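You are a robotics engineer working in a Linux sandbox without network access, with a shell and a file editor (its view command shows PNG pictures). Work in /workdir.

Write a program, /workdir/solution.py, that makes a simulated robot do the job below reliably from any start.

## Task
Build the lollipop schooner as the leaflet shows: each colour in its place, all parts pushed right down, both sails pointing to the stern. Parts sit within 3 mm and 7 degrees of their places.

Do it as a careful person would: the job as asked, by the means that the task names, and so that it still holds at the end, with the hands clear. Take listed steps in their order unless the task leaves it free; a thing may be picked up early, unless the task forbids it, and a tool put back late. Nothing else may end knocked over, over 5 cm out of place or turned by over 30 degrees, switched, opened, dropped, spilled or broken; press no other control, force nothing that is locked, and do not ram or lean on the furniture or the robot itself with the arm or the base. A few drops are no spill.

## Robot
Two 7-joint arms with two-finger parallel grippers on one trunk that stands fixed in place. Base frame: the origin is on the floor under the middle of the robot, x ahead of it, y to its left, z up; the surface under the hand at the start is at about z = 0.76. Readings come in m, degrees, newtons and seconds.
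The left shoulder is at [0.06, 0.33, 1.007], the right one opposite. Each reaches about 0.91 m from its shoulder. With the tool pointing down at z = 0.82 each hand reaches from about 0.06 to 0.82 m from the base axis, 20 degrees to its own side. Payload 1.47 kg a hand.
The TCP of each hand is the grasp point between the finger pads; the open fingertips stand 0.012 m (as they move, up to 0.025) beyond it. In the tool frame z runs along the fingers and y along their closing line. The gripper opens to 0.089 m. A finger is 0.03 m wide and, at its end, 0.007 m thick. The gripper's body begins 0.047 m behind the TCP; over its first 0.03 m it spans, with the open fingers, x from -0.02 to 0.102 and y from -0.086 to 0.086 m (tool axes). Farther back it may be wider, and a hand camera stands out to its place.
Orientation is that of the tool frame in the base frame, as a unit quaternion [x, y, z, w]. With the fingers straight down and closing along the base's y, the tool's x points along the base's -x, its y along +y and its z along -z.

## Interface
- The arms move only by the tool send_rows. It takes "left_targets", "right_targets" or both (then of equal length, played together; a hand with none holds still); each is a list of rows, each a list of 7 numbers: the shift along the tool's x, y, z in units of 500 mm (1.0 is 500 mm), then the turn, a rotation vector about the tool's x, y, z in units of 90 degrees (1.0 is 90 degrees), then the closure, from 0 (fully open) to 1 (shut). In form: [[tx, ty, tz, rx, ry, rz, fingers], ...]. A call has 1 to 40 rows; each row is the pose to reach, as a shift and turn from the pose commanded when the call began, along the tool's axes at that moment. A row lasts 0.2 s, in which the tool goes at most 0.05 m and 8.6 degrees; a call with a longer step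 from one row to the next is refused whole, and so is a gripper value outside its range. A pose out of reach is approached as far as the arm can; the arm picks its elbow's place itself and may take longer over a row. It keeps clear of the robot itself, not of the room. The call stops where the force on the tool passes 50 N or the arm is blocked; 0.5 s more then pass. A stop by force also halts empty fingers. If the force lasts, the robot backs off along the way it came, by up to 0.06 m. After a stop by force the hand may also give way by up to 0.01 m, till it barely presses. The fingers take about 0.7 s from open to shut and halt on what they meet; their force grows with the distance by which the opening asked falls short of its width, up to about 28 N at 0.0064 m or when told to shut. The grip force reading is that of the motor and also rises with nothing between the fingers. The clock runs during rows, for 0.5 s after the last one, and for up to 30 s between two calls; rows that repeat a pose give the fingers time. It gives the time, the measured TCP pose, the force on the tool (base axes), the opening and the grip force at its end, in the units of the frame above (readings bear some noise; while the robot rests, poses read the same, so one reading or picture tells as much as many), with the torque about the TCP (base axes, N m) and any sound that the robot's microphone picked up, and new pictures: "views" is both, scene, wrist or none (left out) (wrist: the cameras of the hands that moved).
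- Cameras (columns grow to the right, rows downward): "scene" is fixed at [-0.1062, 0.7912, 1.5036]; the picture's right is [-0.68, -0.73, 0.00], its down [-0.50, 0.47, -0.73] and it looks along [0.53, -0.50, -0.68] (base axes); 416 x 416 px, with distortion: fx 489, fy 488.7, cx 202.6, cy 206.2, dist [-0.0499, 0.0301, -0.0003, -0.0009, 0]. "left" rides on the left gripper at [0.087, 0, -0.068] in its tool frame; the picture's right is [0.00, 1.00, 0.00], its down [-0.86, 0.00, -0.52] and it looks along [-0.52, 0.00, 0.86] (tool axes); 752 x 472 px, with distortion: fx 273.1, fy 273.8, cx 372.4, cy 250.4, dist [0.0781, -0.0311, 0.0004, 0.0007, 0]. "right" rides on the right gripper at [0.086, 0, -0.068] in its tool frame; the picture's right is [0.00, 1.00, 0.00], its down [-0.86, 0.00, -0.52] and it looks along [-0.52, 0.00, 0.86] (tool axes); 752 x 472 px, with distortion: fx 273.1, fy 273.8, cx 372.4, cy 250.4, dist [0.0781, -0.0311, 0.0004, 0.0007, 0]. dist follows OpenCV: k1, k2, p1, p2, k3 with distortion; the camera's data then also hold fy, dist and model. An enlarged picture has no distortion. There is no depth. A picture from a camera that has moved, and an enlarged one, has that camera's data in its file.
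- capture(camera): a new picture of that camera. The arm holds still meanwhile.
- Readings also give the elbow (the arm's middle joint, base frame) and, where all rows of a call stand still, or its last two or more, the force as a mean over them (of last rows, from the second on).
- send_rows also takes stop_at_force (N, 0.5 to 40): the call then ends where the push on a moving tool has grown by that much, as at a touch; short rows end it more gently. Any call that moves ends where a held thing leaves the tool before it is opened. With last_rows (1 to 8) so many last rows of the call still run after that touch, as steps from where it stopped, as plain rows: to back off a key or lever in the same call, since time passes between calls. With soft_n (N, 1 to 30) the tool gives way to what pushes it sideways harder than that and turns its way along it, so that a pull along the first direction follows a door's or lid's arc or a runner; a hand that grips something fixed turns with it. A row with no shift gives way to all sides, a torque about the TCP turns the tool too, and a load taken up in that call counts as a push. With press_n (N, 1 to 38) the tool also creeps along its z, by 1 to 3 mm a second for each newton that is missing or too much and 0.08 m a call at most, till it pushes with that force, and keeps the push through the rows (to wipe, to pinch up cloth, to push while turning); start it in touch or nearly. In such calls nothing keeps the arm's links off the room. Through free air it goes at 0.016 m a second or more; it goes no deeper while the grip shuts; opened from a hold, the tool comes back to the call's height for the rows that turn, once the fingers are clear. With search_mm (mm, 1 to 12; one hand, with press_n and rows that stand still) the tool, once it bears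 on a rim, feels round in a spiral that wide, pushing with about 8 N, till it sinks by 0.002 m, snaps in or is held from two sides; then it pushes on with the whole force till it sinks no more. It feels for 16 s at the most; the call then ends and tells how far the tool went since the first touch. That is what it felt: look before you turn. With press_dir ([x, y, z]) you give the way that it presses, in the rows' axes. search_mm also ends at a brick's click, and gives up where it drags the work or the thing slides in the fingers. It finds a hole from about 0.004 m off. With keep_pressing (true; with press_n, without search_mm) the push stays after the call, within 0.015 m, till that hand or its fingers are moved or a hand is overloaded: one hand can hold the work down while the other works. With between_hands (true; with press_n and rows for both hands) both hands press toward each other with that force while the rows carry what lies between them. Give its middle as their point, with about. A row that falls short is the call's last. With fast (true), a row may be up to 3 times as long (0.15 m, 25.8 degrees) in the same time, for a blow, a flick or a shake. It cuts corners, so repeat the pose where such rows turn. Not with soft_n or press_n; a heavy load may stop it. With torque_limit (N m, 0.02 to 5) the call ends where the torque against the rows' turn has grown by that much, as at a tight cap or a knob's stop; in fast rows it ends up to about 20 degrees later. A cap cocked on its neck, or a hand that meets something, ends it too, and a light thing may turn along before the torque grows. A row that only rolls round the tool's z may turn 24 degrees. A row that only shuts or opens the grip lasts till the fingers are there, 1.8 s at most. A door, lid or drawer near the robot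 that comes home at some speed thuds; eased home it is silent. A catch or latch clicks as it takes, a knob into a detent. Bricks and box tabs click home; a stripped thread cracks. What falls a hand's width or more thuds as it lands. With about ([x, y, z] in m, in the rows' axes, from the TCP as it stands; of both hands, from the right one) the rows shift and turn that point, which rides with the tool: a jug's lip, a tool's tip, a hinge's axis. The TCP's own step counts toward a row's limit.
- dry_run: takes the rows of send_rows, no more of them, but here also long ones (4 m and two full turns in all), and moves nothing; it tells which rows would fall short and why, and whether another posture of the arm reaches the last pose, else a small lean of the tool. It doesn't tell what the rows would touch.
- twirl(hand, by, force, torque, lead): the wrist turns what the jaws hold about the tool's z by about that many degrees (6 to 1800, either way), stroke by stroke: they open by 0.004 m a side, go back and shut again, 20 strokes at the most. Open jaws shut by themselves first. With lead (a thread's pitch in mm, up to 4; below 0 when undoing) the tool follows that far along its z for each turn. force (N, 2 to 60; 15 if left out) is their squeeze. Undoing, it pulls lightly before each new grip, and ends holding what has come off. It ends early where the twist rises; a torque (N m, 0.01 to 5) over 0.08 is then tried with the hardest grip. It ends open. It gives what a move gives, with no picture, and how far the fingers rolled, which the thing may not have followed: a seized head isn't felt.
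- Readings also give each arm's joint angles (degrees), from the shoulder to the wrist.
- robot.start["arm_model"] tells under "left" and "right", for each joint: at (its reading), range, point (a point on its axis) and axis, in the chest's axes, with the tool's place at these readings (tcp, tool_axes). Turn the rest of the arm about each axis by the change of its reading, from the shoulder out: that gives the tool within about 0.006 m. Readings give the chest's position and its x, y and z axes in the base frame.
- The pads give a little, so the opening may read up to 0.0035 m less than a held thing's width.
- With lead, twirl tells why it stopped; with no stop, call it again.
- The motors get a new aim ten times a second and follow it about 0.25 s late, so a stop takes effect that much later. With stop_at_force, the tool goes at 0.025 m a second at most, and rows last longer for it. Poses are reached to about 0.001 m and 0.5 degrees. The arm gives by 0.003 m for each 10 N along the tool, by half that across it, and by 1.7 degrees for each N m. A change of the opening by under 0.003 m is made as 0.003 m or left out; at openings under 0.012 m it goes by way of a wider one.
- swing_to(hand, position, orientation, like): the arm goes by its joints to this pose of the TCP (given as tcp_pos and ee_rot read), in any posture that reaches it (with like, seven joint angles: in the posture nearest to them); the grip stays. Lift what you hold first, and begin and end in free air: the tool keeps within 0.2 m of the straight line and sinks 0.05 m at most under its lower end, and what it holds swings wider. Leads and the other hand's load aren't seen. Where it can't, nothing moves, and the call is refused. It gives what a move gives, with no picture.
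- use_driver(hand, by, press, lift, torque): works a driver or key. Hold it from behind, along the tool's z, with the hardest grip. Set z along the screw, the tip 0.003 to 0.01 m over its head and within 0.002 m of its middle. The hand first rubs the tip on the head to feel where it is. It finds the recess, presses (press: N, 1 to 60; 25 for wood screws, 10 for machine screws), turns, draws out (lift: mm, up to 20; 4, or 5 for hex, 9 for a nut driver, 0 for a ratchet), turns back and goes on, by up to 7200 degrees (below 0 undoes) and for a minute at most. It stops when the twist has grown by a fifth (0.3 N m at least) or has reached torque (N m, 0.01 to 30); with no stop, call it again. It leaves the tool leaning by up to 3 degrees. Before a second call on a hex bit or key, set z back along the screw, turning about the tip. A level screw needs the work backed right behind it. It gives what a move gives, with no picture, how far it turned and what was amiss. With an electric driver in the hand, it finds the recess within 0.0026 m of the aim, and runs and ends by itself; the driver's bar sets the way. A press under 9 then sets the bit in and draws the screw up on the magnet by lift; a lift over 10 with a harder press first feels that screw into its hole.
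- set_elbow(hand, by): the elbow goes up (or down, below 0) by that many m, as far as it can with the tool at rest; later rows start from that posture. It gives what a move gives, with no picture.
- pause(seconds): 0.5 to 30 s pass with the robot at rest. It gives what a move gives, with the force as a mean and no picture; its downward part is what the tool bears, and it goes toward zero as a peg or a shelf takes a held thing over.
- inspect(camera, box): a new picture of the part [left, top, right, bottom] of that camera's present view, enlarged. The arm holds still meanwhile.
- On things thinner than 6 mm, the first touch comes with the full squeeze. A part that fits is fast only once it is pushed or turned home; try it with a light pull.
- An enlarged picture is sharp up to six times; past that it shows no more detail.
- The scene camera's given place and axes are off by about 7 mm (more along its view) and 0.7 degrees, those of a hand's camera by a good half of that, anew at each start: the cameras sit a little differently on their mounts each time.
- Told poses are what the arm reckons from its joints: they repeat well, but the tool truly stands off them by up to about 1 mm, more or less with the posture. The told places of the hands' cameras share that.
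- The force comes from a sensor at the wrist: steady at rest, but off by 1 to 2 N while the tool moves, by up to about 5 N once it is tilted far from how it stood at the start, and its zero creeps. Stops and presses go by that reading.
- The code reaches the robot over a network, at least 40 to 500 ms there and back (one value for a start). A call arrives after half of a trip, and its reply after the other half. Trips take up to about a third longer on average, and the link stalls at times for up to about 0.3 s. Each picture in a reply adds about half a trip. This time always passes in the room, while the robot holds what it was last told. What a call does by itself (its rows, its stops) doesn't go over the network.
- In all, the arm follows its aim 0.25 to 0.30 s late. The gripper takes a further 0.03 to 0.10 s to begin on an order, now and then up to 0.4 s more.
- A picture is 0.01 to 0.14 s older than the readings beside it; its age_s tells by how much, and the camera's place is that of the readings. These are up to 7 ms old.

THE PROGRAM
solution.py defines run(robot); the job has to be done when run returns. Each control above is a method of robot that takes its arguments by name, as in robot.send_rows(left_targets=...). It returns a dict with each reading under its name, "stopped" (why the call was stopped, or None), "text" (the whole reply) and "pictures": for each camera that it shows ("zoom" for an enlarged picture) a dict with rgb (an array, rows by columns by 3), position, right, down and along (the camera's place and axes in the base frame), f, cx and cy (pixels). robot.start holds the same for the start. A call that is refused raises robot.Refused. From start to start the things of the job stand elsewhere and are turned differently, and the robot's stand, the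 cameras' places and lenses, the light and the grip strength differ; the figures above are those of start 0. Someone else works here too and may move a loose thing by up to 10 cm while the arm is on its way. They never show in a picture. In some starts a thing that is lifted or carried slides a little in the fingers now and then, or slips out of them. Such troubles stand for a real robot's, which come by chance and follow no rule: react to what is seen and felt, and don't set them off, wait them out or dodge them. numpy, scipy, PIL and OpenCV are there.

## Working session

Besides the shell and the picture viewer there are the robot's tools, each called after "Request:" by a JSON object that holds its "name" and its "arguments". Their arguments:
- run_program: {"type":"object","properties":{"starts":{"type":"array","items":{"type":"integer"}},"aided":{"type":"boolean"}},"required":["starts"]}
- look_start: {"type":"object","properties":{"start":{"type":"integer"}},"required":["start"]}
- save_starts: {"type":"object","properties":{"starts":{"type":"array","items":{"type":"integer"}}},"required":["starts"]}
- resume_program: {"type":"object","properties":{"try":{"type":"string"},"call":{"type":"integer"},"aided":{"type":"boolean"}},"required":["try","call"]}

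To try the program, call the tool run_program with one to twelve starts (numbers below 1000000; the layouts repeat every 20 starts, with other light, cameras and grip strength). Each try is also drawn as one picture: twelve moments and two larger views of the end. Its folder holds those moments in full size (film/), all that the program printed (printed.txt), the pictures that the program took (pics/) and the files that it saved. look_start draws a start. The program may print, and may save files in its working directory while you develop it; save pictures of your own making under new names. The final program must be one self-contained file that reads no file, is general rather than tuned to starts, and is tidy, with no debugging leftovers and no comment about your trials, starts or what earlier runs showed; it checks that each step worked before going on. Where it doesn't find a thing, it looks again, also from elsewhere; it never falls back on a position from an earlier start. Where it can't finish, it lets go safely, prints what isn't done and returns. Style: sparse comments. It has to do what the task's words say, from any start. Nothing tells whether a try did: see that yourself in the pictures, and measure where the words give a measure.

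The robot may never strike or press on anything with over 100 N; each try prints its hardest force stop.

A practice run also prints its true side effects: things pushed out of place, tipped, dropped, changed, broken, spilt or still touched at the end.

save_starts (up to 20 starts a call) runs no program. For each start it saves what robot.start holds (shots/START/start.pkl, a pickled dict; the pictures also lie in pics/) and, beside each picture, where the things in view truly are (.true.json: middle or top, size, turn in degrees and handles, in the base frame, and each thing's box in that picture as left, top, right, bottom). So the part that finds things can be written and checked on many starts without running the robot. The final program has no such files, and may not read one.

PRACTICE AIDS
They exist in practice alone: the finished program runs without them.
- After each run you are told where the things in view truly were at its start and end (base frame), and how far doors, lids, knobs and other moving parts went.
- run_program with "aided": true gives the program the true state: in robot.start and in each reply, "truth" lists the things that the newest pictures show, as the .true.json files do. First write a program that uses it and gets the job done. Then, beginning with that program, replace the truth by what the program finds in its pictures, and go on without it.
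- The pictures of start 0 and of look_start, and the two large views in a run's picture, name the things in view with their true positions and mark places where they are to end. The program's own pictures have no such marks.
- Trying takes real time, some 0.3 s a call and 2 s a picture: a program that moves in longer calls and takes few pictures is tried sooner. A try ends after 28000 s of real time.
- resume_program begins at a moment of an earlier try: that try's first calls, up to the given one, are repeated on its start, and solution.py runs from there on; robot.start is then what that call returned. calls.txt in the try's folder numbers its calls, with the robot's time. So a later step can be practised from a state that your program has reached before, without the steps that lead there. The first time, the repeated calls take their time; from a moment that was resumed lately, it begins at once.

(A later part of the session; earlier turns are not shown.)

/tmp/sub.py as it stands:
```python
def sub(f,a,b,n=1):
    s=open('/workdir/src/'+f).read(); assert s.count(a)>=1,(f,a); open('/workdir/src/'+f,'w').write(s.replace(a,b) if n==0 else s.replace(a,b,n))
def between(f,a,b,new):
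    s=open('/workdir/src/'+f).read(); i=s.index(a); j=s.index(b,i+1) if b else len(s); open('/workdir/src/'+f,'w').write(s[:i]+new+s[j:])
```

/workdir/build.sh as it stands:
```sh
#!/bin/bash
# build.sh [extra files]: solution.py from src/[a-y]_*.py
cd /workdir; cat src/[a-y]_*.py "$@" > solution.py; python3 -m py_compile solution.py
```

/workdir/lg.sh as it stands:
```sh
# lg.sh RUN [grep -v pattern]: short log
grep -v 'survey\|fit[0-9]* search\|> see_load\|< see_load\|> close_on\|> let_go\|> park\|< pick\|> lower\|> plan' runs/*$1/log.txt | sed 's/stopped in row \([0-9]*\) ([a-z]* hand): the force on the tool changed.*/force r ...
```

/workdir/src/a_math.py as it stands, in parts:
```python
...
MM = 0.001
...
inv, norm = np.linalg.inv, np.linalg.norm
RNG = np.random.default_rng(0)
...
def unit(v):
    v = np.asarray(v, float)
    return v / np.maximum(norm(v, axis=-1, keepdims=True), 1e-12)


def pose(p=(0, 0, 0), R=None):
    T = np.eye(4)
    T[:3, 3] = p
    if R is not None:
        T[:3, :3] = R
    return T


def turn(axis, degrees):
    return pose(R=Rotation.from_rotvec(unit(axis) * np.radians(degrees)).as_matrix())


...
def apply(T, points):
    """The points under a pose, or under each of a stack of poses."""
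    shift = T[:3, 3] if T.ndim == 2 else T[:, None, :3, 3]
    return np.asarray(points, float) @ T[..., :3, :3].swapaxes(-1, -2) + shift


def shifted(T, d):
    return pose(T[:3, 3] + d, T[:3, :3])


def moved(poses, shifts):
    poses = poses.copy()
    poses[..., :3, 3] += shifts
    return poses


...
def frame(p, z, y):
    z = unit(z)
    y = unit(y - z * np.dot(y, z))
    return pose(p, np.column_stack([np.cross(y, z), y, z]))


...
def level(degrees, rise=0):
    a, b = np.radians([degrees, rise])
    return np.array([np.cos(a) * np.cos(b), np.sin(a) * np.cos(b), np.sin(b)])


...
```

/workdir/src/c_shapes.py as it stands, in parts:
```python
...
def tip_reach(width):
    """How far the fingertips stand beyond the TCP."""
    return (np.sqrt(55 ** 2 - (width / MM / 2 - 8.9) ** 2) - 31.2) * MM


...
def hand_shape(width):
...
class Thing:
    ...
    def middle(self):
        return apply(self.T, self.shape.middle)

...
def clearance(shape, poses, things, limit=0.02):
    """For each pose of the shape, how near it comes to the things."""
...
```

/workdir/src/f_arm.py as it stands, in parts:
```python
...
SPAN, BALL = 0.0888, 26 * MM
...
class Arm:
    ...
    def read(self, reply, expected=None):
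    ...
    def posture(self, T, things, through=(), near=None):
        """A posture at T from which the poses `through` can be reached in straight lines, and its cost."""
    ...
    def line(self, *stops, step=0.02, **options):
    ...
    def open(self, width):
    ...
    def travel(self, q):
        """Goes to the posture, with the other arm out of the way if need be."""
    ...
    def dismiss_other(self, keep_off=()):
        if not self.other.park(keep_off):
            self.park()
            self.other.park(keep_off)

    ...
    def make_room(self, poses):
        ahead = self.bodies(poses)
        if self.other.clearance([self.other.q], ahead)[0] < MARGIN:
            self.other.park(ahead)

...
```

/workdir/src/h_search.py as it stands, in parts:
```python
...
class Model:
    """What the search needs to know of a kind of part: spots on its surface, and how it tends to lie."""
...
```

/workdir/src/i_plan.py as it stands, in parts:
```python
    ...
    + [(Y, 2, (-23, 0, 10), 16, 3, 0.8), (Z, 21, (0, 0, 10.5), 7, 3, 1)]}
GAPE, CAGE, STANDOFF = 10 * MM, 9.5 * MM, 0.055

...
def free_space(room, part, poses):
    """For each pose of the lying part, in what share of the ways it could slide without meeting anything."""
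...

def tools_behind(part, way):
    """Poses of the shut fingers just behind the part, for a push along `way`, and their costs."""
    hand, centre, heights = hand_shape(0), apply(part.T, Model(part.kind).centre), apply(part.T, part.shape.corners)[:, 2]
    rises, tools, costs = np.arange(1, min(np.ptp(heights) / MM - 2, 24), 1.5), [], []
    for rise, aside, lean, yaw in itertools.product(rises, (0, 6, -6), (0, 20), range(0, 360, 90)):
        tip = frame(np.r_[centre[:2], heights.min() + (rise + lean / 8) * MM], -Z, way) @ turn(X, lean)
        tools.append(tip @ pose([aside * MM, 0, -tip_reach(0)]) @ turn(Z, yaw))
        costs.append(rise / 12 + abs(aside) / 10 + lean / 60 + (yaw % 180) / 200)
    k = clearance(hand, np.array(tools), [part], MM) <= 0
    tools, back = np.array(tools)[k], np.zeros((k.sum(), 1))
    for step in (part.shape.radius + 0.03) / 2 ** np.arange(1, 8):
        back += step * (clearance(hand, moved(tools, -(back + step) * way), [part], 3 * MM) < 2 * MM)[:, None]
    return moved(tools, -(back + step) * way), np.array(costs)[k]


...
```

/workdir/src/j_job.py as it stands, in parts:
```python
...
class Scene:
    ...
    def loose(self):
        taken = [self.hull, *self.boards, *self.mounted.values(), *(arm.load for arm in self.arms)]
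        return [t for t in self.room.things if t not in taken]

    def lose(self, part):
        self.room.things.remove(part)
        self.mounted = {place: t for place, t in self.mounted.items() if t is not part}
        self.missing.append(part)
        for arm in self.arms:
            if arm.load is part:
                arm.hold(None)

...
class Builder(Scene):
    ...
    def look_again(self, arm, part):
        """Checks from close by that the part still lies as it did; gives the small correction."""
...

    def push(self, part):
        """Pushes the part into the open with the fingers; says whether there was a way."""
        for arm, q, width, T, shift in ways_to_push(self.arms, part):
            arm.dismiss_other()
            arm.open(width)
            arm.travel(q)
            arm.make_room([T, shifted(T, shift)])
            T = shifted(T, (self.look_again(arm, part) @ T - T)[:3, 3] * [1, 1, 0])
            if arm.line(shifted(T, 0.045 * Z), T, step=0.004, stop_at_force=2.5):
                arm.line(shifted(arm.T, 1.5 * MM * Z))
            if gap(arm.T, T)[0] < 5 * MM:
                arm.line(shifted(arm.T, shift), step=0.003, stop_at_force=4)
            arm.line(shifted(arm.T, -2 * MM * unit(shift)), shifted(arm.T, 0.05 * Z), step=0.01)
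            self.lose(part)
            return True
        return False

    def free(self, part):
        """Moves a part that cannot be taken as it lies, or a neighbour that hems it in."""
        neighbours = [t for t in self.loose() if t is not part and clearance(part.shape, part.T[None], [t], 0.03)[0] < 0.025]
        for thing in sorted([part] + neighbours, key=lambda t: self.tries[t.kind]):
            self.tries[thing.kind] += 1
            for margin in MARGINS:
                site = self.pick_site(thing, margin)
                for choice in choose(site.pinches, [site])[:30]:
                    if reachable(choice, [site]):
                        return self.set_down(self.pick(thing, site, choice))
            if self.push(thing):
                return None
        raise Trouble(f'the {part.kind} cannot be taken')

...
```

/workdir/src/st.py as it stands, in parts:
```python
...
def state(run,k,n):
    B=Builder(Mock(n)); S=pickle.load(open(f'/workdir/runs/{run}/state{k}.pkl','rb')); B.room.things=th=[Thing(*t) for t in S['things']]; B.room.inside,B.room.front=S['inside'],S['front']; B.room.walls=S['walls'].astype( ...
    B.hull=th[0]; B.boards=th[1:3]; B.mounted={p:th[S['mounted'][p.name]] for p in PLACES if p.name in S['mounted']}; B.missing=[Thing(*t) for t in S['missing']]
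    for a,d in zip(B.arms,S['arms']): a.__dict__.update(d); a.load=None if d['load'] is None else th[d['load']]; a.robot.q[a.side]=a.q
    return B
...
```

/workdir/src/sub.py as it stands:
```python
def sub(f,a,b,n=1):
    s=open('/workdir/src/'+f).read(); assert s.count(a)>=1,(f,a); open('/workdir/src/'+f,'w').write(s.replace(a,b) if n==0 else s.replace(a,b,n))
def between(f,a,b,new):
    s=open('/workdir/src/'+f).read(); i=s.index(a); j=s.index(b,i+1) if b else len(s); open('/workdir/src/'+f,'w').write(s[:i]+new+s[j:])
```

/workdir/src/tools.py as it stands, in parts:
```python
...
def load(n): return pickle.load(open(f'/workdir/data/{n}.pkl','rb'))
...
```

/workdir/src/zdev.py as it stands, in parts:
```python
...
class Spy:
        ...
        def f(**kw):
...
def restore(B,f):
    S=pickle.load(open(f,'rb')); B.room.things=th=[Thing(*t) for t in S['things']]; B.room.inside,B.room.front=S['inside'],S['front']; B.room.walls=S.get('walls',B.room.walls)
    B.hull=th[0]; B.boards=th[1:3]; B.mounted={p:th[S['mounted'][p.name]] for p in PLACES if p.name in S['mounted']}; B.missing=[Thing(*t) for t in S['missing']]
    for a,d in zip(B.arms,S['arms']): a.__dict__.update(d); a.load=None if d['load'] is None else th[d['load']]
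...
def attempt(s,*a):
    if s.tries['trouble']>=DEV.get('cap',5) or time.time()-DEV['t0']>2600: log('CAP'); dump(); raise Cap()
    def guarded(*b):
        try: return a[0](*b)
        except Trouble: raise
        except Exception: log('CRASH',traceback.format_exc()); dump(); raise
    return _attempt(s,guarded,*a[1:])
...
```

View /workdir/v/a.jpg

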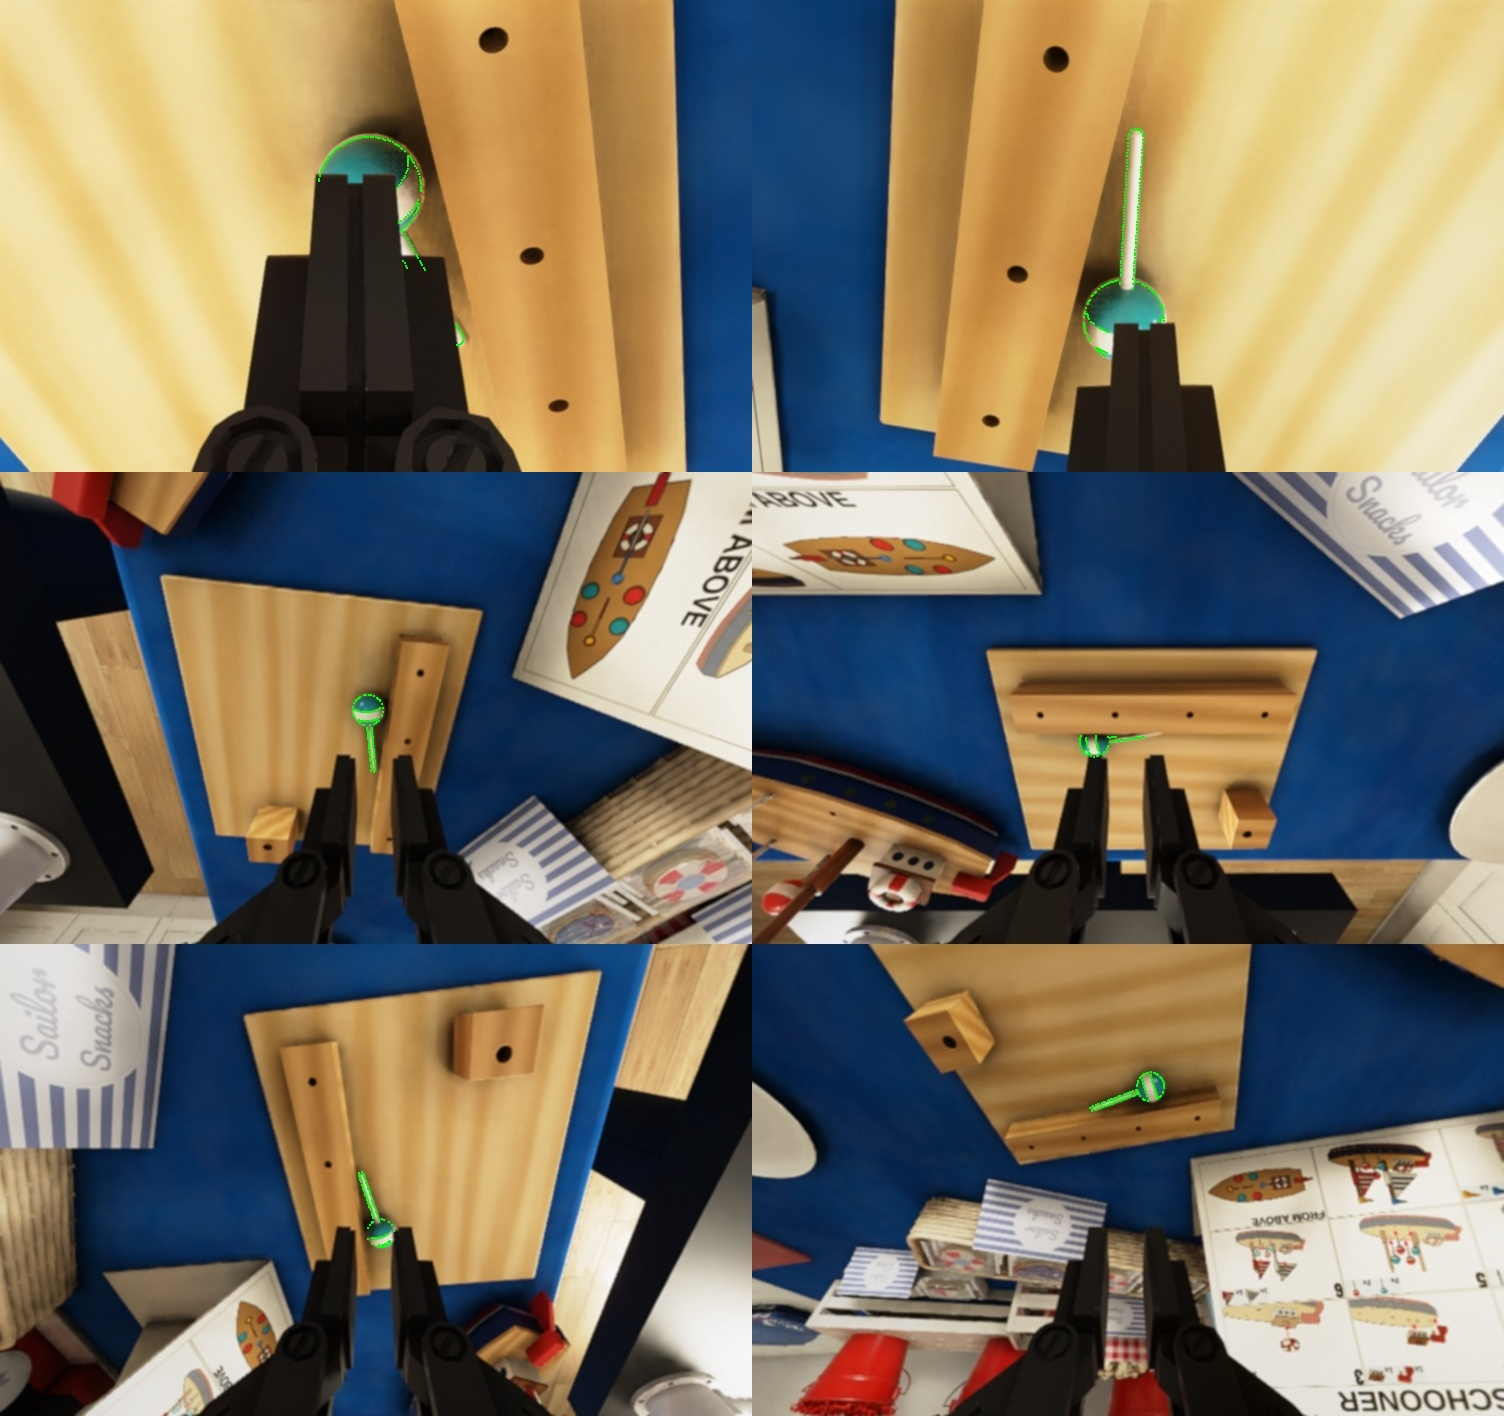

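```bash
cd /workdir; export OMP_NUM_THREADS=1 OPENBLAS_NUM_THREADS=1; cp -r src /tmp/src_ctx10a; cat > /tmp/e4.py <<'EOF'
exec(open('/workdir/src/sub.py').read())
between('i_plan.py','def tools_behind(',None,'''def tools_behind(part, shift):
    """Poses of the shut fingers just behind the part, their costs and the stroke that pushes it by `shift`."""
    hand, centre, heights = hand_shape(0), apply(part.T, Model(part.kind).centre), apply(part.T, part.shape.corners)[:, 2]
    way, rises, tools, costs = unit(shift), np.arange(1, min(np.ptp(heights) / MM - 2, 24), 1.5), [], []
    for rise, aside, lean, yaw in itertools.product(rises, (0, 6, -6), (0, 20), range(0, 360, 90)):
        tip = frame(np.r_[centre[:2], heights.min() + (rise + lean / 8) * MM], -Z, way) @ turn(X, lean)
        tools.append(tip @ pose([aside * MM, 0, -tip_reach(0)]) @ turn(Z, yaw))
        costs.append(rise / 12 + abs(aside) / 10 + lean / 60 + (yaw % 180) / 200)
    k = clearance(hand, np.array(tools), [part], MM) <= 0
    tools, back = np.array(tools)[k], np.zeros((k.sum(), 1))
    for step in (part.shape.radius + 0.03) / 2 ** np.arange(1, 8):
        back += step * (clearance(hand, moved(tools, -(back + step) * way), [part], 3 * MM) < 2 * MM)[:, None]
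    return moved(tools, -(back + step) * way), np.array(costs)[k], shift + 3 * MM * way


def tools_on_top(part, shift):
    """The same for fingers that rest on a lollipop's ball and roll it."""
    upright, tools, costs = frame(part.T[:3, 3], -Z, np.cross(-Z, shift)), [], []
    for lean, tilt, yaw in itertools.product((0, -10, -20), (0, 12, -12), (0, 180)):
        tools.append(upright @ turn(Y, lean) @ turn(X, tilt) @ pose([0.013 - norm(shift), 0, -BALL / 2 - tip_reach(0)]) @ turn(Z, yaw))
        costs.append(abs(lean) / 30 + abs(tilt) / 20)
    return np.array(tools), np.array(costs), 2 * shift


def ways_to_push(arms, part):
    """Yields an arm, its posture, a pose of its fingers at the part, a stroke that takes it into the open and whether it rolls."""
    room, others = arms[0].room, [t for t in arms[0].room.things if t is not part]
    shifts = np.array([d * MM * level(a) for d in (6, 9, 12, 17, 24, 34, 48, 68) for a in range(0, 360, 15)])
    here = np.tile(part.T, (len(shifts), 1, 1))
    slides = [moved(here, share * shifts + 3 * MM * Z) for share in np.arange(1, 6) / 5]
    clear = np.all([room.clearance(part.shape, poses, others, MM) > 0 for poses in slides], 0)
    clear &= shifts[:, 0] > min(room.front + 0.015 - part.middle[0], -0.1 * MM)
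    merit = free_space(room, part, moved(here, shifts)) - 3 * norm(shifts, axis=1) + RNG.normal(0, 0.03, len(shifts))
    options = [(m, shift, False) for m, shift in zip(merit[clear], shifts[clear]) if norm(shift) > 0.01]
    for m, shift in zip(merit[clear], shifts[clear]) if 'lollipop' in part.kind else []:
        if norm(shift) < 0.025 and (along := abs(unit(shift) @ part.T[:3, 2])) < 0.6:
            options.append((m + 0.4 - 0.3 * along, shift, True))
    for _, shift, rolls in sorted(options, key=lambda o: -o[0]):
        tools, costs, stroke = (tools_on_top if rolls else tools_behind)(part, shift)
        gaps = np.full(len(tools), 4 * MM)
        for d in (*np.linspace(0, stroke, 4), 0.025 * Z, 0.05 * Z, stroke + 0.025 * Z, stroke + 0.05 * Z):
            k = gaps > 1.2 * MM
            gaps[k] = np.minimum(gaps[k], room.clearance(hand_shape(0), moved(tools[k], d), others, 4 * MM))
        k = gaps > 1.2 * MM
        for T in tools[k][np.argsort((costs - gaps / (3 * MM))[k])][:20]:
            things, through = others + [arm.foot for arm in arms], [T, shifted(T, stroke)]
            ways = [(*arm.posture(shifted(T, 0.05 * Z), things + [arm.other.realm], through, arm.q), arm) for arm in arms]
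            q, _, arm = min(ways, key=lambda o: o[1])
            if q is not None:
                yield arm, q, T, stroke, rolls
''')
sub('i_plan.py','GAPE, CAGE, STANDOFF = 10 * MM, 9.5 * MM, 0.055','GAPE, STANDOFF = 10 * MM, 0.055')
between('j_job.py','    def push(self, part):','    def free(self',"""    def push(self, part):
        \"\"\"Pushes or rolls the part into the open with the shut fingers; says whether there was a way.\"\"\"
        for arm, q, T, stroke, rolls in ways_to_push(self.arms, part):
            arm.dismiss_other()
            arm.open(0)
            arm.travel(q)
            arm.make_room([T, shifted(T, stroke)])
            T = shifted(T, (self.look_again(arm, part) @ T - T)[:3, 3] * [1, 1, 0])
            touched = arm.line(shifted(T, 0.045 * Z), shifted(T, 4 * MM * Z), step=0.004, stop_at_force=2.5)
            touched = touched or arm.line(shifted(T, -5 * MM * rolls * Z), step=0.0015, stop_at_force=2.5)
            if rolls and touched:
                arm.line(arm.T, arm.T, shifted(arm.T, stroke), step=0.003, press_n=4, press_dir=(-arm.T[2, :3]).tolist())
            elif not rolls:
                start = shifted(arm.T, 1.5 * MM * Z * bool(touched))
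                arm.line(start, shifted(start, stroke), step=0.003, stop_at_force=4)
                arm.line(shifted(arm.T, -2 * MM * unit(stroke)))
            arm.line(shifted(arm.T, 0.05 * Z), step=0.01)
            self.lose(part)
            return True
        return False

""")
EOF
python3 /tmp/e4.py; ./build.sh; cat > /tmp/p.py <<'EOF'
exec(open('/workdir/src/st.py').read())
for run,k,n,kind in (('040_start103',272,23,'red'),('040_start103',295,23,'red'),('040_start101',310,21,'teal')):
  B=state(run,k,n); part=[t for t in B.loose() if t.kind==kind+' lollipop'][0]; t0=time.time()
  for k,(arm,q,T,shift,r) in zip(range(2),ways_to_push(B.arms,part)):
    print(arm.side,r,'tip-ball',(apply(T,tip_reach(0)*Z)-part.T[:3,3])*1e3,'shift',shift*1e3,'z',T[:3,2]*100,round(time.time()-t0))
EOF
python3 /tmp/p.py
```

```text
left True tip-ball [-5.8 -5.8 10.8] shift [-12.7 -12.7   0. ] z [ 24.2  24.2 -94. ] 2
left True tip-ball [-4.4 -4.4 12.1] shift [-12.7 -12.7   0. ] z [ 12.3  12.3 -98.5] 2
left True tip-ball [-4.7 -2.7 11.9] shift [-20.8 -12.    0. ] z [ 29.6  17.1 -94. ] 2
left True tip-ball [-4.7 -2.7 11.9] shift [-20.8 -12.    0. ] z [ 29.6  17.1 -94. ] 2
left True tip-ball [-3.1 -0.8 12.6] shift [-23.2  -6.2   0. ] z [ 16.8   4.5 -98.5] 1
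left True tip-ball [-3.1 -0.8 12.6] shift [-23.2  -6.2   0. ] z [ 16.8   4.5 -98.5] 1
```

```bash
cd /workdir; ./build.sh src/zdev.py; cat > hook.py <<'EOF'
t=robot.start['time']; f={503:'040_start103/state272',547:'040_start103/state295',625:'040_start101/state310'}
restore(B,'/workdir/runs/'+f[min(f,key=lambda k:abs(k-t))]+'.pkl'); DEV['B']=B
n=len(B.mounted)
for k in range(4):
    B.attempt(B.work)
    if len(B.mounted)>n: break
print('mounted',n,len(B.mounted))
EOF
```

```text
(no output)
```

Request:
{"name": "resume_program", "arguments": {"try": "040_start103", "call": 295, "aided": true}}

```text
start 103: the program ran to its end; ended at 636 s after 51 calls; force stops 0; side effects: none; picture: runs/041_start103/film.png
truly, at the start (base frame, m): boat hull middle [0.514, 0.2, 0.789], turned -95.0 degrees; mast middle [0.385, 0.534, 0.867], turned -92.0 degrees; red sail middle [0.527, 0.441, 0.817], turned -92.0 degrees; yellow pennant middle [0.46, 0.664, 0.765], turned 0.0 degrees; mast middle [0.382, 0.459, 0.867], turned -92.0 degrees; white sail middle [0.462, 0.453, 0.817], turned -92.0 degrees; blue pennant middle [0.479, 0.604, 0.779], turned -24.0 degrees; red lollipop middle [0.492, 0.062, 0.773], turned 51.0 degrees; teal lollipop middle [0.617, -0.105, 0.769], turned -38.0 degrees; teal lollipop middle [0.497, -0.209, 0.782], turned 4.0 degrees; red lollipop middle [0.562, -0.125, 0.791], turned 85.0 degrees; white cabin middle [0.366, -0.007, 0.786], turned -136.0 degrees; small lifebuoy middle [0.367, -0.214, 0.775], turned 69.0 degrees; red rudder middle [0.468, -0.057, 0.775], turned -32.0 degrees; rigging board middle [0.454, 0.511, 0.782], turned -92.0 degrees; lollipop board middle [0.462, -0.115, 0.785], turned -90.0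 degrees
truly, at the end (base frame, m): boat hull middle [0.514, 0.2, 0.789], turned -95.0 degrees; mast middle [0.507, 0.123, 0.881], turned -133.0 degrees; red sail middle [0.527, 0.441, 0.817], turned -92.0 degrees; mast middle [0.516, 0.225, 0.881], turned -123.0 degrees; white sail middle [0.462, 0.453, 0.817], turned -92.0 degrees; red lollipop middle [0.478, 0.157, 0.825], turned -148.0 degrees; teal lollipop middle [0.482, 0.205, 0.825], turned -1.0 degrees; teal lollipop middle [0.543, 0.153, 0.825], turned -175.0 degrees; red lollipop middle [0.548, 0.201, 0.825], turned 148.0 degrees; white cabin middle [0.521, 0.282, 0.827], turned -95.0 degrees; small lifebuoy middle [0.521, 0.282, 0.842], turned 175.0 degrees; red rudder middle [0.526, 0.349, 0.799], turned -95.0 degrees; rigging board middle [0.454, 0.511, 0.782], turned -92.0 degrees; schooner leaflet middle [0.72, 0.18, 0.893], turned -90.0 degrees; lollipop board middle [0.462, -0.115, 0.785], turned -90.0 degrees; striped menu card middle [0.694, 0.556, 0.802], turned -55.0 degrees
mounted 8 9
calls 49 time 636 real 509 cpu 13
```

Request:
{"name": "resume_program", "arguments": {"try": "040_start101", "call": 310, "aided": true}}

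```text
start 101: the program ran to its end; ended at 737 s after 59 calls; force stops 0; side effects: none; picture: runs/042_start101/film.png
truly, at the start (base frame, m): boat hull middle [0.416, 0.192, 0.789], turned 62.0 degrees; mast middle [0.379, 0.527, 0.867], turned -93.0 degrees; red sail middle [0.519, 0.432, 0.817], turned -93.0 degrees; yellow pennant middle [0.417, 0.597, 0.779], turned -124.0 degrees; mast middle [0.375, 0.452, 0.867], turned -93.0 degrees; white sail middle [0.455, 0.445, 0.817], turned -93.0 degrees; blue pennant middle [0.418, 0.656, 0.77], turned -2.0 degrees; red lollipop middle [0.576, -0.015, 0.782], turned 177.0 degrees; teal lollipop middle [0.507, -0.091, 0.782], turned -170.0 degrees; teal lollipop middle [0.57, -0.218, 0.778], turned 15.0 degrees; red lollipop middle [0.498, -0.137, 0.778], turned -9.0 degrees; white cabin middle [0.365, -0.151, 0.786], turned -90.0 degrees; small lifebuoy middle [0.463, -0.244, 0.775], turned -144.0 degrees; red rudder middle [0.468, -0.015, 0.775], turned 53.0 degrees; lollipop board middle [0.462, -0.115, 0.785], turned -90.0 degrees; rigging board middle [0.448, 0.503, 0.782], turned -93.0 degrees
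truly, at the end (base frame, m): boat hull middle [0.416, 0.192, 0.789], turned 62.0 degrees; mast middle [0.453, 0.26, 0.881], turned -127.0 degrees; red sail middle [0.519, 0.432, 0.817], turned -93.0 degrees; yellow pennant middle [0.417, 0.597, 0.779], turned -124.0 degrees; mast middle [0.404, 0.17, 0.881], turned -134.0 degrees; white sail middle [0.455, 0.445, 0.817], turned -93.0 degrees; blue pennant middle [0.418, 0.656, 0.77], turned -2.0 degrees; red lollipop middle [0.386, 0.206, 0.825], turned 122.0 degrees; teal lollipop middle [0.445, 0.174, 0.825], turned 152.0 degrees; teal lollipop middle [0.408, 0.248, 0.825], turned 112.0 degrees; red lollipop middle [0.468, 0.216, 0.825], turned -150.0 degrees; white cabin middle [0.377, 0.119, 0.827], turned -118.0 degrees; small lifebuoy middle [0.377, 0.119, 0.842], turned 152.0 degrees; red rudder middle [0.345, 0.06, 0.799], turned 61.0 degrees; schooner leaflet middle [0.72, 0.18, 0.893], turned -90.0 degrees; lollipop board middle [0.462, -0.115, 0.785], turned -90.0 degrees
mounted 8 9
calls 57 time 736 real 528 cpu 16
```

```bash
cd /workdir; for r in 041_start103 042_start101; do bash lg.sh $r | grep -v "board sup\|hull sup" | cut -c1-170 | head -24; cat runs/$r/printed.txt | tail -3; done
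```

```text
 0 0 > free red lollipop
 0 0 > push red lollipop
 0 0 < park True 
 3 554 fit1 look_again red lollipop sup 0.83/260 moved[-0.4 1. -0. ] 1.3deg err[0. 0.4 0.4] tilt 79/80
 5 559 STOP send_rows force row 5
 6 562 STOP send_rows None {'press_n': 4, 'press_dir': [0.3434901494497224, 0.19224286680838967, 0.919269926296025]}
 7 564 < push True 
 7 564 > locate red lollipop
 7 564 > look_over [491. 59.4 785. ] 0.125 0
 18 581 < plan 4.48 right cost 4.5 w26 tilts [67, 50] at[ 6. -15.1 12.6] 
 18 581 > mount red lollipop fore starboard lollipop right cost 4.5 w26 tilts [67, 50] at[ 6. -15.1 12.6]
 18 581 > pick red lollipop right cost 4.5 w26 tilts [67, 50] at[ 6. -15.1 12.6]
 19 586 < park True 
 26 598 fit5 look_again red lollipop sup 0.82/260 moved[0.1 0.3 0.3] 1.1deg err[ 0.2 -0.5 0.7] tilt 79/80
 28 602 < close_on True width 24.8
 36 618 > insert right fore starboard lollipop 
 40 624 fit6 see_load red lollipop sup 0.67/470 moved[ 0.1 -0.4 0.3] 0.4deg err[-0.3 -1.5 -0.6] tilt 0/2
 44 629 fit7 see_load red lollipop sup 0.67/469 moved[-0.4 -0.2 -0.7] 3.3deg err[-1.1 -0.7 -0.5] tilt 2/2
 45 632 < lower True left [ 0. 0. -2.] F[ 0.5 0.4 -0.4] w24.8
 45 632 < insert True 
 47 636 > verify right fore starboard lollipop
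 49 636 fit8 verify red lollipop sup 0.75/510 moved[ 0.5 -0.9 -0.4] 3.0deg err[-2.9 -1.6 -0.2] tilt 3/3
 49 636 < verify None high -0.8 aside 0.5 twist 0.0 lean 3.0
 49 636 END real 509 cpu 13
mounted 8 9
calls 49 time 636 real 509 cpu 13
 0 0 > free teal lollipop
 0 0 > push teal lollipop
 2 634 REFUSED swing_to it found no way there; nothing moved
 3 634 REFUSED swing_to it found no way there; nothing moved
 5 635 REFUSED swing_to it found no way there; nothing moved
 7 639 REFUSED swing_to it found no way there; nothing moved
 8 639 REFUSED swing_to it found no way there; nothing moved
 13 647 < park True 
 16 652 fit1 look_again teal lollipop sup 0.73/260 moved[ 1.3 -2.8 0.2] 1.8deg err[ 0.2 -1.2 -3.1] tilt 90/90
 17 656 STOP send_rows force row 14
 18 660 STOP send_rows None {'press_n': 4, 'press_dir': [-0.3478875365204449, 0.0036482962456532778, 0.9375291738757999]}
 19 662 < push True 
 19 662 > locate teal lollipop
 19 662 > look_over [507.2 -92.2 785. ] 0.125 0
 20 665 < park True 
 30 685 < plan 2.1 right cost 2.1 w26 tilts [31, 60] at[21.5 -0. 2. ] 
 30 685 > mount teal lollipop aft starboard lollipop right cost 2.1 w26 tilts [31, 60] at[21.5 -0. 2. ]
 30 685 > pick teal lollipop right cost 2.1 w26 tilts [31, 60] at[21.5 -0. 2. ]
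 30 685 < park True 
 33 694 fit4 look_again teal lollipop sup 0.79/210 moved[ 1.4 -0. 1.1] 1.3deg err[ 0.4 -0.4 -1.6] tilt 89/90
 34 698 STOP send_rows force row 13
 36 700 < close_on True width 25.6
 40 709 > insert right aft starboard lollipop 
 44 713 fit5 see_load teal lollipop sup 0.67/396 moved[ 1.4 -0.1 2.1] 2.0deg err[-1.4 1.6 1.3] tilt 1/1
mounted 8 9
calls 57 time 736 real 528 cpu 16
```

```bash
cd /workdir; python3 - <<'EOF'
import cv2,glob,numpy as np
ims=[]
for r in ('041_start103','042_start101'):
    fs=sorted(glob.glob(f'/workdir/runs/{r}/ov/*')); print(fs)
    s=[f for f in fs if 'search' in f][0]
    ims+= [np.hstack([cv2.imread(fs[0])[:472,:752],cv2.imread(s)[472:944,:752]])]
cv2.imwrite('/workdir/v/a.jpg',np.vstack(ims))
EOF
grep "search" runs/041_start103/log.txt runs/042_start101/log.txt; grep "look_over" runs/042_start101/log.txt
```

```text
['/workdir/runs/041_start103/ov/001_look_again.jpg', '/workdir/runs/041_start103/ov/004_search.jpg', '/workdir/runs/041_start103/ov/005_look_again.jpg', '/workdir/runs/041_start103/ov/006_see_load.jpg', '/workdir/runs/041_start103/ov/007_see_load.jpg', '/workdir/runs/041_start103/ov/008_verify.jpg']
['/workdir/runs/042_start101/ov/001_look_again.jpg', '/workdir/runs/042_start101/ov/003_search.jpg', '/workdir/runs/042_start101/ov/004_look_again.jpg', '/workdir/runs/042_start101/ov/005_see_load.jpg', '/workdir/runs/042_start101/ov/006_see_load.jpg', '/workdir/runs/042_start101/ov/007_verify.jpg']
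runs/041_start103/log.txt:  18   581     fit4 search red lollipop sup 0.84/387 moved[ 0.  -0.2  0.2] 1.0deg err[ 0.1 -0.8  0.4] tilt 80/80
runs/042_start101/log.txt:  30   685     fit3 search teal lollipop sup 0.79/446 moved[ 0.2  0.1 -0.1] 0.4deg err[-1.  -0.4 -2.7] tilt 90/90
  19   662   > look_over  [507.2 -92.2 785. ] 0.125 0
  30   685     fit2 look_over lollipop board sup 0.78/1040 moved[-1.7  1.3 -2.7] 0.2deg err[-1.6 -0.6 -2.2] tilt 0/0
```

View /workdir/v/a.jpg

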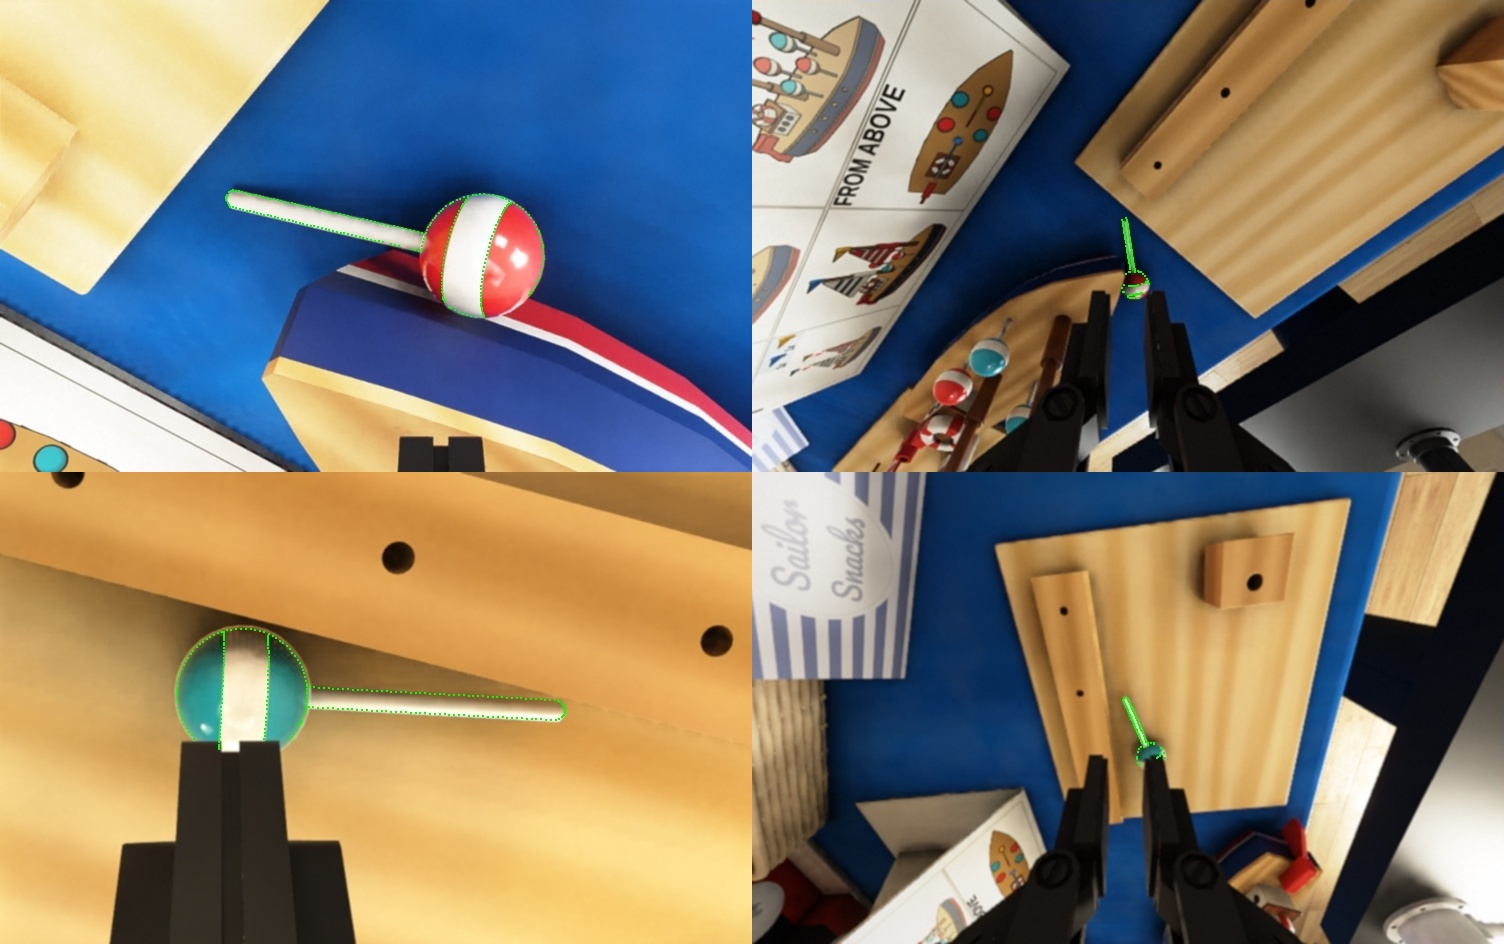

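```bash
cd /workdir; grep "fit[0-9]* s[eu][ar]" runs/040_start101/log.txt | head -24 | cut -c1-130; for r in runs/040_*; do echo $r; grep "look_again" $r/log.txt | sed 's/.*look_again //; s/sup.*err/ /; s/tilt.*//' | tr '\n' ';' | sed 's/  */ /g; s/lollipop/l/g'; echo; done; python3 - <<'EOF'
import pickle,numpy as np,json
from scipy.spatial.transform import Rotation as R
np.set_printoptions(precision=2,suppress=True)
import glob
for r in sorted(glob.glob('/workdir/runs/040_*')):
    S=pickle.load(open(glob.glob(r+'/state*.pkl')[0],'rb'))
    print(r,[(a['mount'][:3,3]*1e3) for a in S['arms']])
EOF
```

```text
   8     9   fit1 survey hull sup 0.79/484 moved[ 3.6 -7.1 -0.3] 1.5deg err[ 6.1 -5.5  0.2] tilt 0/0
   8     9   fit1 survey lollipop board sup 0.73/412 moved[ 12.5 -11.3   0.4] 0.1deg err[ 8.5 -8.3  0.9] tilt 0/0
   8     9   fit1 survey rigging board sup 0.82/435 moved[ 2.3 -1.   0.1] 0.3deg err[ 4.3 -0.   0.6] tilt 0/0
  31    47   fit2 survey hull sup 0.83/2094 moved[-4.2  4.5 -0.2] 0.3deg err[ 1.9 -1.   0. ] tilt 0/0
  31    47   fit2 survey lollipop board sup 0.73/1754 moved[-6.7  7.9  0.1] 0.1deg 
  31    47   fit2 survey rigging board sup 0.78/1544 moved[-3.8 -0.2  0.2] 0.3deg err[ 0.5 -0.2  0.8] tilt 0/0
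  31    47   fit3 search cabin sup 0.77/319 moved[-0.1 -0.   0.1] 0.2deg err[ 1.7 -0.9  0.8] tilt 3/0
  31    47   fit3 search rudder sup 0.75/323 moved[-0.  -0.1 -0.3] 1.2deg err[ 1.3 -0.9 -0.3] tilt 81/84
  31    47   fit3 search red lollipop sup 0.80/420 moved[ 0.3  0.  -0.5] 0.9deg err[ 1.6 -1.1  0.6] tilt 90/90
  31    47   fit3 search lifebuoy sup 0.73/323 moved[0.  0.2 0.2] 0.2deg err[ 2.1 -0.4  0.8] tilt 1/0
  31    47   fit3 search teal lollipop sup 0.76/349 moved[0.  0.1 0.2] 0.9deg err[2.3 0.2 0.5] tilt 79/80
  31    47   fit3 search red lollipop sup 0.78/374 moved[ 0.  -0.1 -0.2] 0.9deg err[1.6 0.6 0.6] tilt 80/80
  31    47   fit3 search teal lollipop sup 0.76/378 moved[ 0.1 -0.1 -0.5] 0.2deg err[ 1.  -1.   0.8] tilt 90/90
  31    47   fit4 search white sail sup 0.74/797 moved[-0.1  0.  -0.3] 0.0deg err[0.5 0.1 0.8] tilt 1/1
  31    47   fit4 search red sail sup 0.72/550 moved[ 0.  -0.  -0.5] 0.1deg err[ 0.5 -0.4  1.2] tilt 1/1
  31    47   fit4 search mast sup 0.78/452 moved[ 0.1  0.1 -0.1] 1.2deg err[ 0.6 -0.3  0.5] tilt 0/0
  31    47   fit4 search blue pennant sup 0.74/141 moved[ 0.1  0.1 -0.7] 2.3deg err[-0.8 -1.   1.4] tilt 2/0
  31    47   fit4 search yellow pennant sup 0.76/126 moved[-0.1  0.1 -0.9] 1.3deg err[-0.6 -0.5 -2.1] tilt 6/0
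  31    47   fit4 search mast sup 0.74/325 moved[ 0.   0.1 -0.2] 0.4deg err[ 0.5 -0.5  0.4] tilt 0/0
 203   384     fit34 search teal lollipop sup 0.76/466 moved[ 1.   1.3 -0.4] 1.9deg err[ 1.1 -0.4 -3.3] tilt 79/80
 283   570     fit46 search red lollipop sup 0.83/476 moved[-0.1 -0.  -0.2] 1.5deg err[ 0.3 -0.3 -0.2] tilt 80/80
 329   690     fit53 search teal lollipop sup 0.76/418 moved[ 1.   0.3 -0.3] 2.4deg err[ 0.3 -0.1 -3. ] tilt 90/90
 345   748     fit56 search teal lollipop sup 0.77/403 moved[ 0.7  0.2 -0.1] 2.0deg err[-0.1  0.1 -2.9] tilt 90/90
 364   820     fit59 search teal lollipop sup 0.79/469 moved[ 0.6  0.1 -0.3] 0.9deg err[ 0.6  1.  -3. ] tilt 90/90
runs/040_start101
rudder [-0.4 1.7 -2. ] ;cabin [ 0.5 -0.8 0.8] ;lifebuoy [ 0.3 -1.2 1. ] ;mast [1. 0. 0.6] ;mast [ 0.9 -0.5 0.5] ;red l [-2. -1.1 -0. ] ;teal l [-1.7 1.5 -0.1] ;teal l [ 0.4 2.4 -3.1] ;red l [ 2.1 1.9 -1.8] ;red l [ 0.7 -0.2 -0.2] ;teal l [ 0. -1.6 -0.7] ;teal l [ 0.5 -0.8 -2.3] ;teal l [-0.5 1.2 -2.2] ;teal l [ 0.5 0.3 -1.9] ;white sail [0.4 0.4 0.9] ;red sail [ 0.6 -0.2 1.2] ;blue pennant [-0.5 -0.2 1.2] ;yellow pennant [-0.5 -1. -1.9] ;blue pennant [ 0.9 -0.6 0.3] ;
runs/040_start103
rudder [ 0.2 0.9 -0.4] ;cabin [-0.4 0.7 1.1] ;lifebuoy [ 0.3 -0.7 1.3] ;mast [1.2 0.4 0.6] ;mast [ 0.6 -0.7 0.4] ;red l [1.9 1. 0.1] ;red l [ 1.8 0.9 -1.2] ;teal l [-1.1 0.2 -0.6] ;teal l [ 0.8 1.1 -1.6] ;red l [ 0.5 -1. 0.6] ;
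runs/040_start106
rudder [-0.1 -0.1 2.7] ;cabin [-0.3 -0.1 1. ] ;lifebuoy [-0.2 0.3 0.6] ;mast [ 0.2 -0.6 0.2] ;mast [-0.2 -0.5 -0.9] ;red l [-1.1 -0.3 -0.2] ;teal l [ 0.4 -1. 1.1] ;teal l [-0.1 -0.3 1. ] ;red l [-0.5 -0.1 0.7] ;white sail [-0.4 -0.9 0.2] ;red sail [-0.7 -0.3 0.6] ;blue pennant [-0.4 -1.6 -0.7] ;yellow pennant [0. 0.2 0. ] ;
runs/040_start108
rudder [ 0.3 -0.9 0.8] ;cabin [ 0. -0.8 0.9] ;lifebuoy [-0.1 -1.1 0.5] ;mast [-0.3 -0.7 0.5] ;mast [-0.3 -0.8 0.2] ;red l [-0. -0.8 0.1] ;teal l [1.3 0.1 0.2] ;teal l [ 0. -0.6 0.2] ;teal l [ 0.1 -0.5 0.5] ;red l [ 0.8 -1.7 0.4] ;red l [-0.4 -0.5 -0.3] ;white sail [-0.2 0. 0.3] ;red sail [-0.2 0.4 0.4] ;blue pennant [-1. -0.3 -0.6] ;yellow pennant [-0.6 -1. 1. ] ;
runs/040_start115
cabin [0. 0. 0.7] ;rudder [-1.2 -0.7 0.2] ;rudder [ 0.3 -1.1 0.4] ;lifebuoy [0.1 0. 0.5] ;mast [-0.1 0.1 0.6] ;mast [0.4 0. 0.6] ;red l [ 0.1 -0.5 0.6] ;teal l [-0.1 -0.2 1.7] ;red l [ 0.6 -0.6 -0.1] ;teal l [-1. -0.7 0.7] ;white sail [-0.2 -0. 0.4] ;red sail [ 0.2 -0.4 0.7] ;blue pennant [ 0. -0.2 0.3] ;yellow pennant [ 0.4 -0.4 0.8] ;
runs/040_start118
rudder [-0. -0. 0.] ;cabin [ 0.4 -0.5 0.1] ;lifebuoy [-0.5 -1. 0.4] ;mast [-0. 0.3 0.7] ;mast [-0.4 -0.3 -0.1] ;red l [-0.3 0.2 -0.8] ;teal l [-0.2 -0.2 0.9] ;teal l [ 0.1 -0.2 0.1] ;red l [-0.3 -1.2 -0.3] ;white sail [ 0.2 -0.7 0.7] ;red sail [ 0.3 -1.1 1.1] ;blue pennant [-0.5 -0.6 -0.2] ;yellow pennant [-1. -0.1 0.7] ;
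/workdir/runs/040_start101 [array([ 87.64,  -0.88, -65.59]), array([ 82.99,   0.24, -62.11])]
/workdir/runs/040_start103 [array([ 85.42,  -0.03, -64.2 ]), array([ 83.7 ,  -4.31, -61.16])]
/workdir/runs/040_start106 [array([ 86.78,   0.9 , -70.59]), array([ 82.95,   1.09, -60.82])]
/workdir/runs/040_start108 [array([ 91.54,  -4.75, -70.94]), array([ 91.07,  -3.65, -70.21])]
/workdir/runs/040_start115 [array([ 82.5 ,  -4.17, -61.2 ]), array([ 88.3 ,  -5.1 , -69.94])]
/workdir/runs/040_start118 [array([ 85.88,  -0.17, -59.65]), array([ 89.  ,   0.02, -65.83])]
```

```bash
cd /workdir; ./build.sh; export OMP_NUM_THREADS=1 OPENBLAS_NUM_THREADS=1; cat src/mock.py; ls runs/040_start101/pics | grep png | head -20 | tr '\n' ' '; ls runs/040_start101/*.pkl | head -3; python3 - <<'EOF'
import cv2
im=cv2.imread('/workdir/runs/040_start101/ov/002_survey.jpg'); print(im.shape)
h=im.shape[0]//2
import numpy as np
cv2.imwrite('/workdir/v/a.jpg',cv2.resize(np.hstack([im[:h],im[h:]]),None,fx=0.66,fy=0.66,interpolation=cv2.INTER_AREA))
EOF
```

```text
class Mock:
    class Refused(Exception): pass
    def __init__(s,n):
        s.start=S=pickle.load(open(f'/workdir/shots/{n}/start.pkl','rb')); S['truth']=[]
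        for c in ('scene','left','right'): S['truth']+=json.load(open(f'/workdir/shots/{n}/pics/000_{c}.true.json'))['things']
        s.ch={k:Chain(S['arm_model'][k],pose(S['chest position'],np.array(S['chest axes']).T)) for k in ('left','right')}
        s.q={k:np.radians(S[k+'_joint angles']) for k in s.ch}; s.w={k:0.0888 for k in s.ch}; s.t=0; s.n=0; s.pics=0
    def T(s,k): return s.ch[k].forward(s.q[k])[0][0]
    def reply(s):
        r=dict(stopped=None,text='',time=s.t); s.n+=1
        for k in s.ch:
            T=s.T(k); r.update({k+'_tcp_pos':T[:3,3],k+'_ee_rot':Rotation.from_matrix(T[:3,:3]).as_quat(),k+'_joint angles':np.degrees(s.q[k]),k+'_gripper_width':s.w[k],k+'_ft_force':[0,0,0],k+'_finger_force':5})
        return r
    def swing_to(s,hand,position,orientation,like): s.t+=0.8+np.abs(np.radians(like)-s.q[hand]).max(); s.q[hand]=np.radians(like); return s.reply()
    def send_rows(s,left_targets=None,right_targets=None,**kw):
        k,rows=('left',left_targets) if left_targets else ('right',right_targets); T0=s.T(k); assert len(rows)<=40
        for r in rows[len(rows)%3::3]+rows[-1:]:
            s.q[k]=s.ch[k].track((T0@twist(np.r_[np.array(r[:3])*0.5,np.array(r[3:6])*np.pi/2]))[None],s.q[k][None])[0][0]
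        s.w[k]=0.0888*(1-r[6]); s.t+=0.5+0.2*len(rows); return s.reply()
    def capture(s,camera):
        p=dict(s.start['pictures'][camera]); C=s.T(camera)@MOUNT0; s.pics+=1
        p.update(position=C[:3,3],right=C[:3,0],down=C[:3,1],along=C[:3,2]); return dict(pictures={camera:p,'zoom':p},truth=s.start['truth'])
    def inspect(s,camera,box): return s.capture(camera)
000_left.png 000_right.png 000_scene.png 008_left.png 009_right.png 012_right.png 014_right.png 017_right.png 019_right.png 022_left.png 024_left.png 027_left.png 029_left.png 036_zoom.png 038_zoom.png 045_zoom.png 063_zoom.png 064_zoom.png 075_zoom.png 079_zoom.png runs/040_start101/state114.pkl
runs/040_start101/state134.pkl
runs/040_start101/state155.pkl
(2832, 1504, 3)
```

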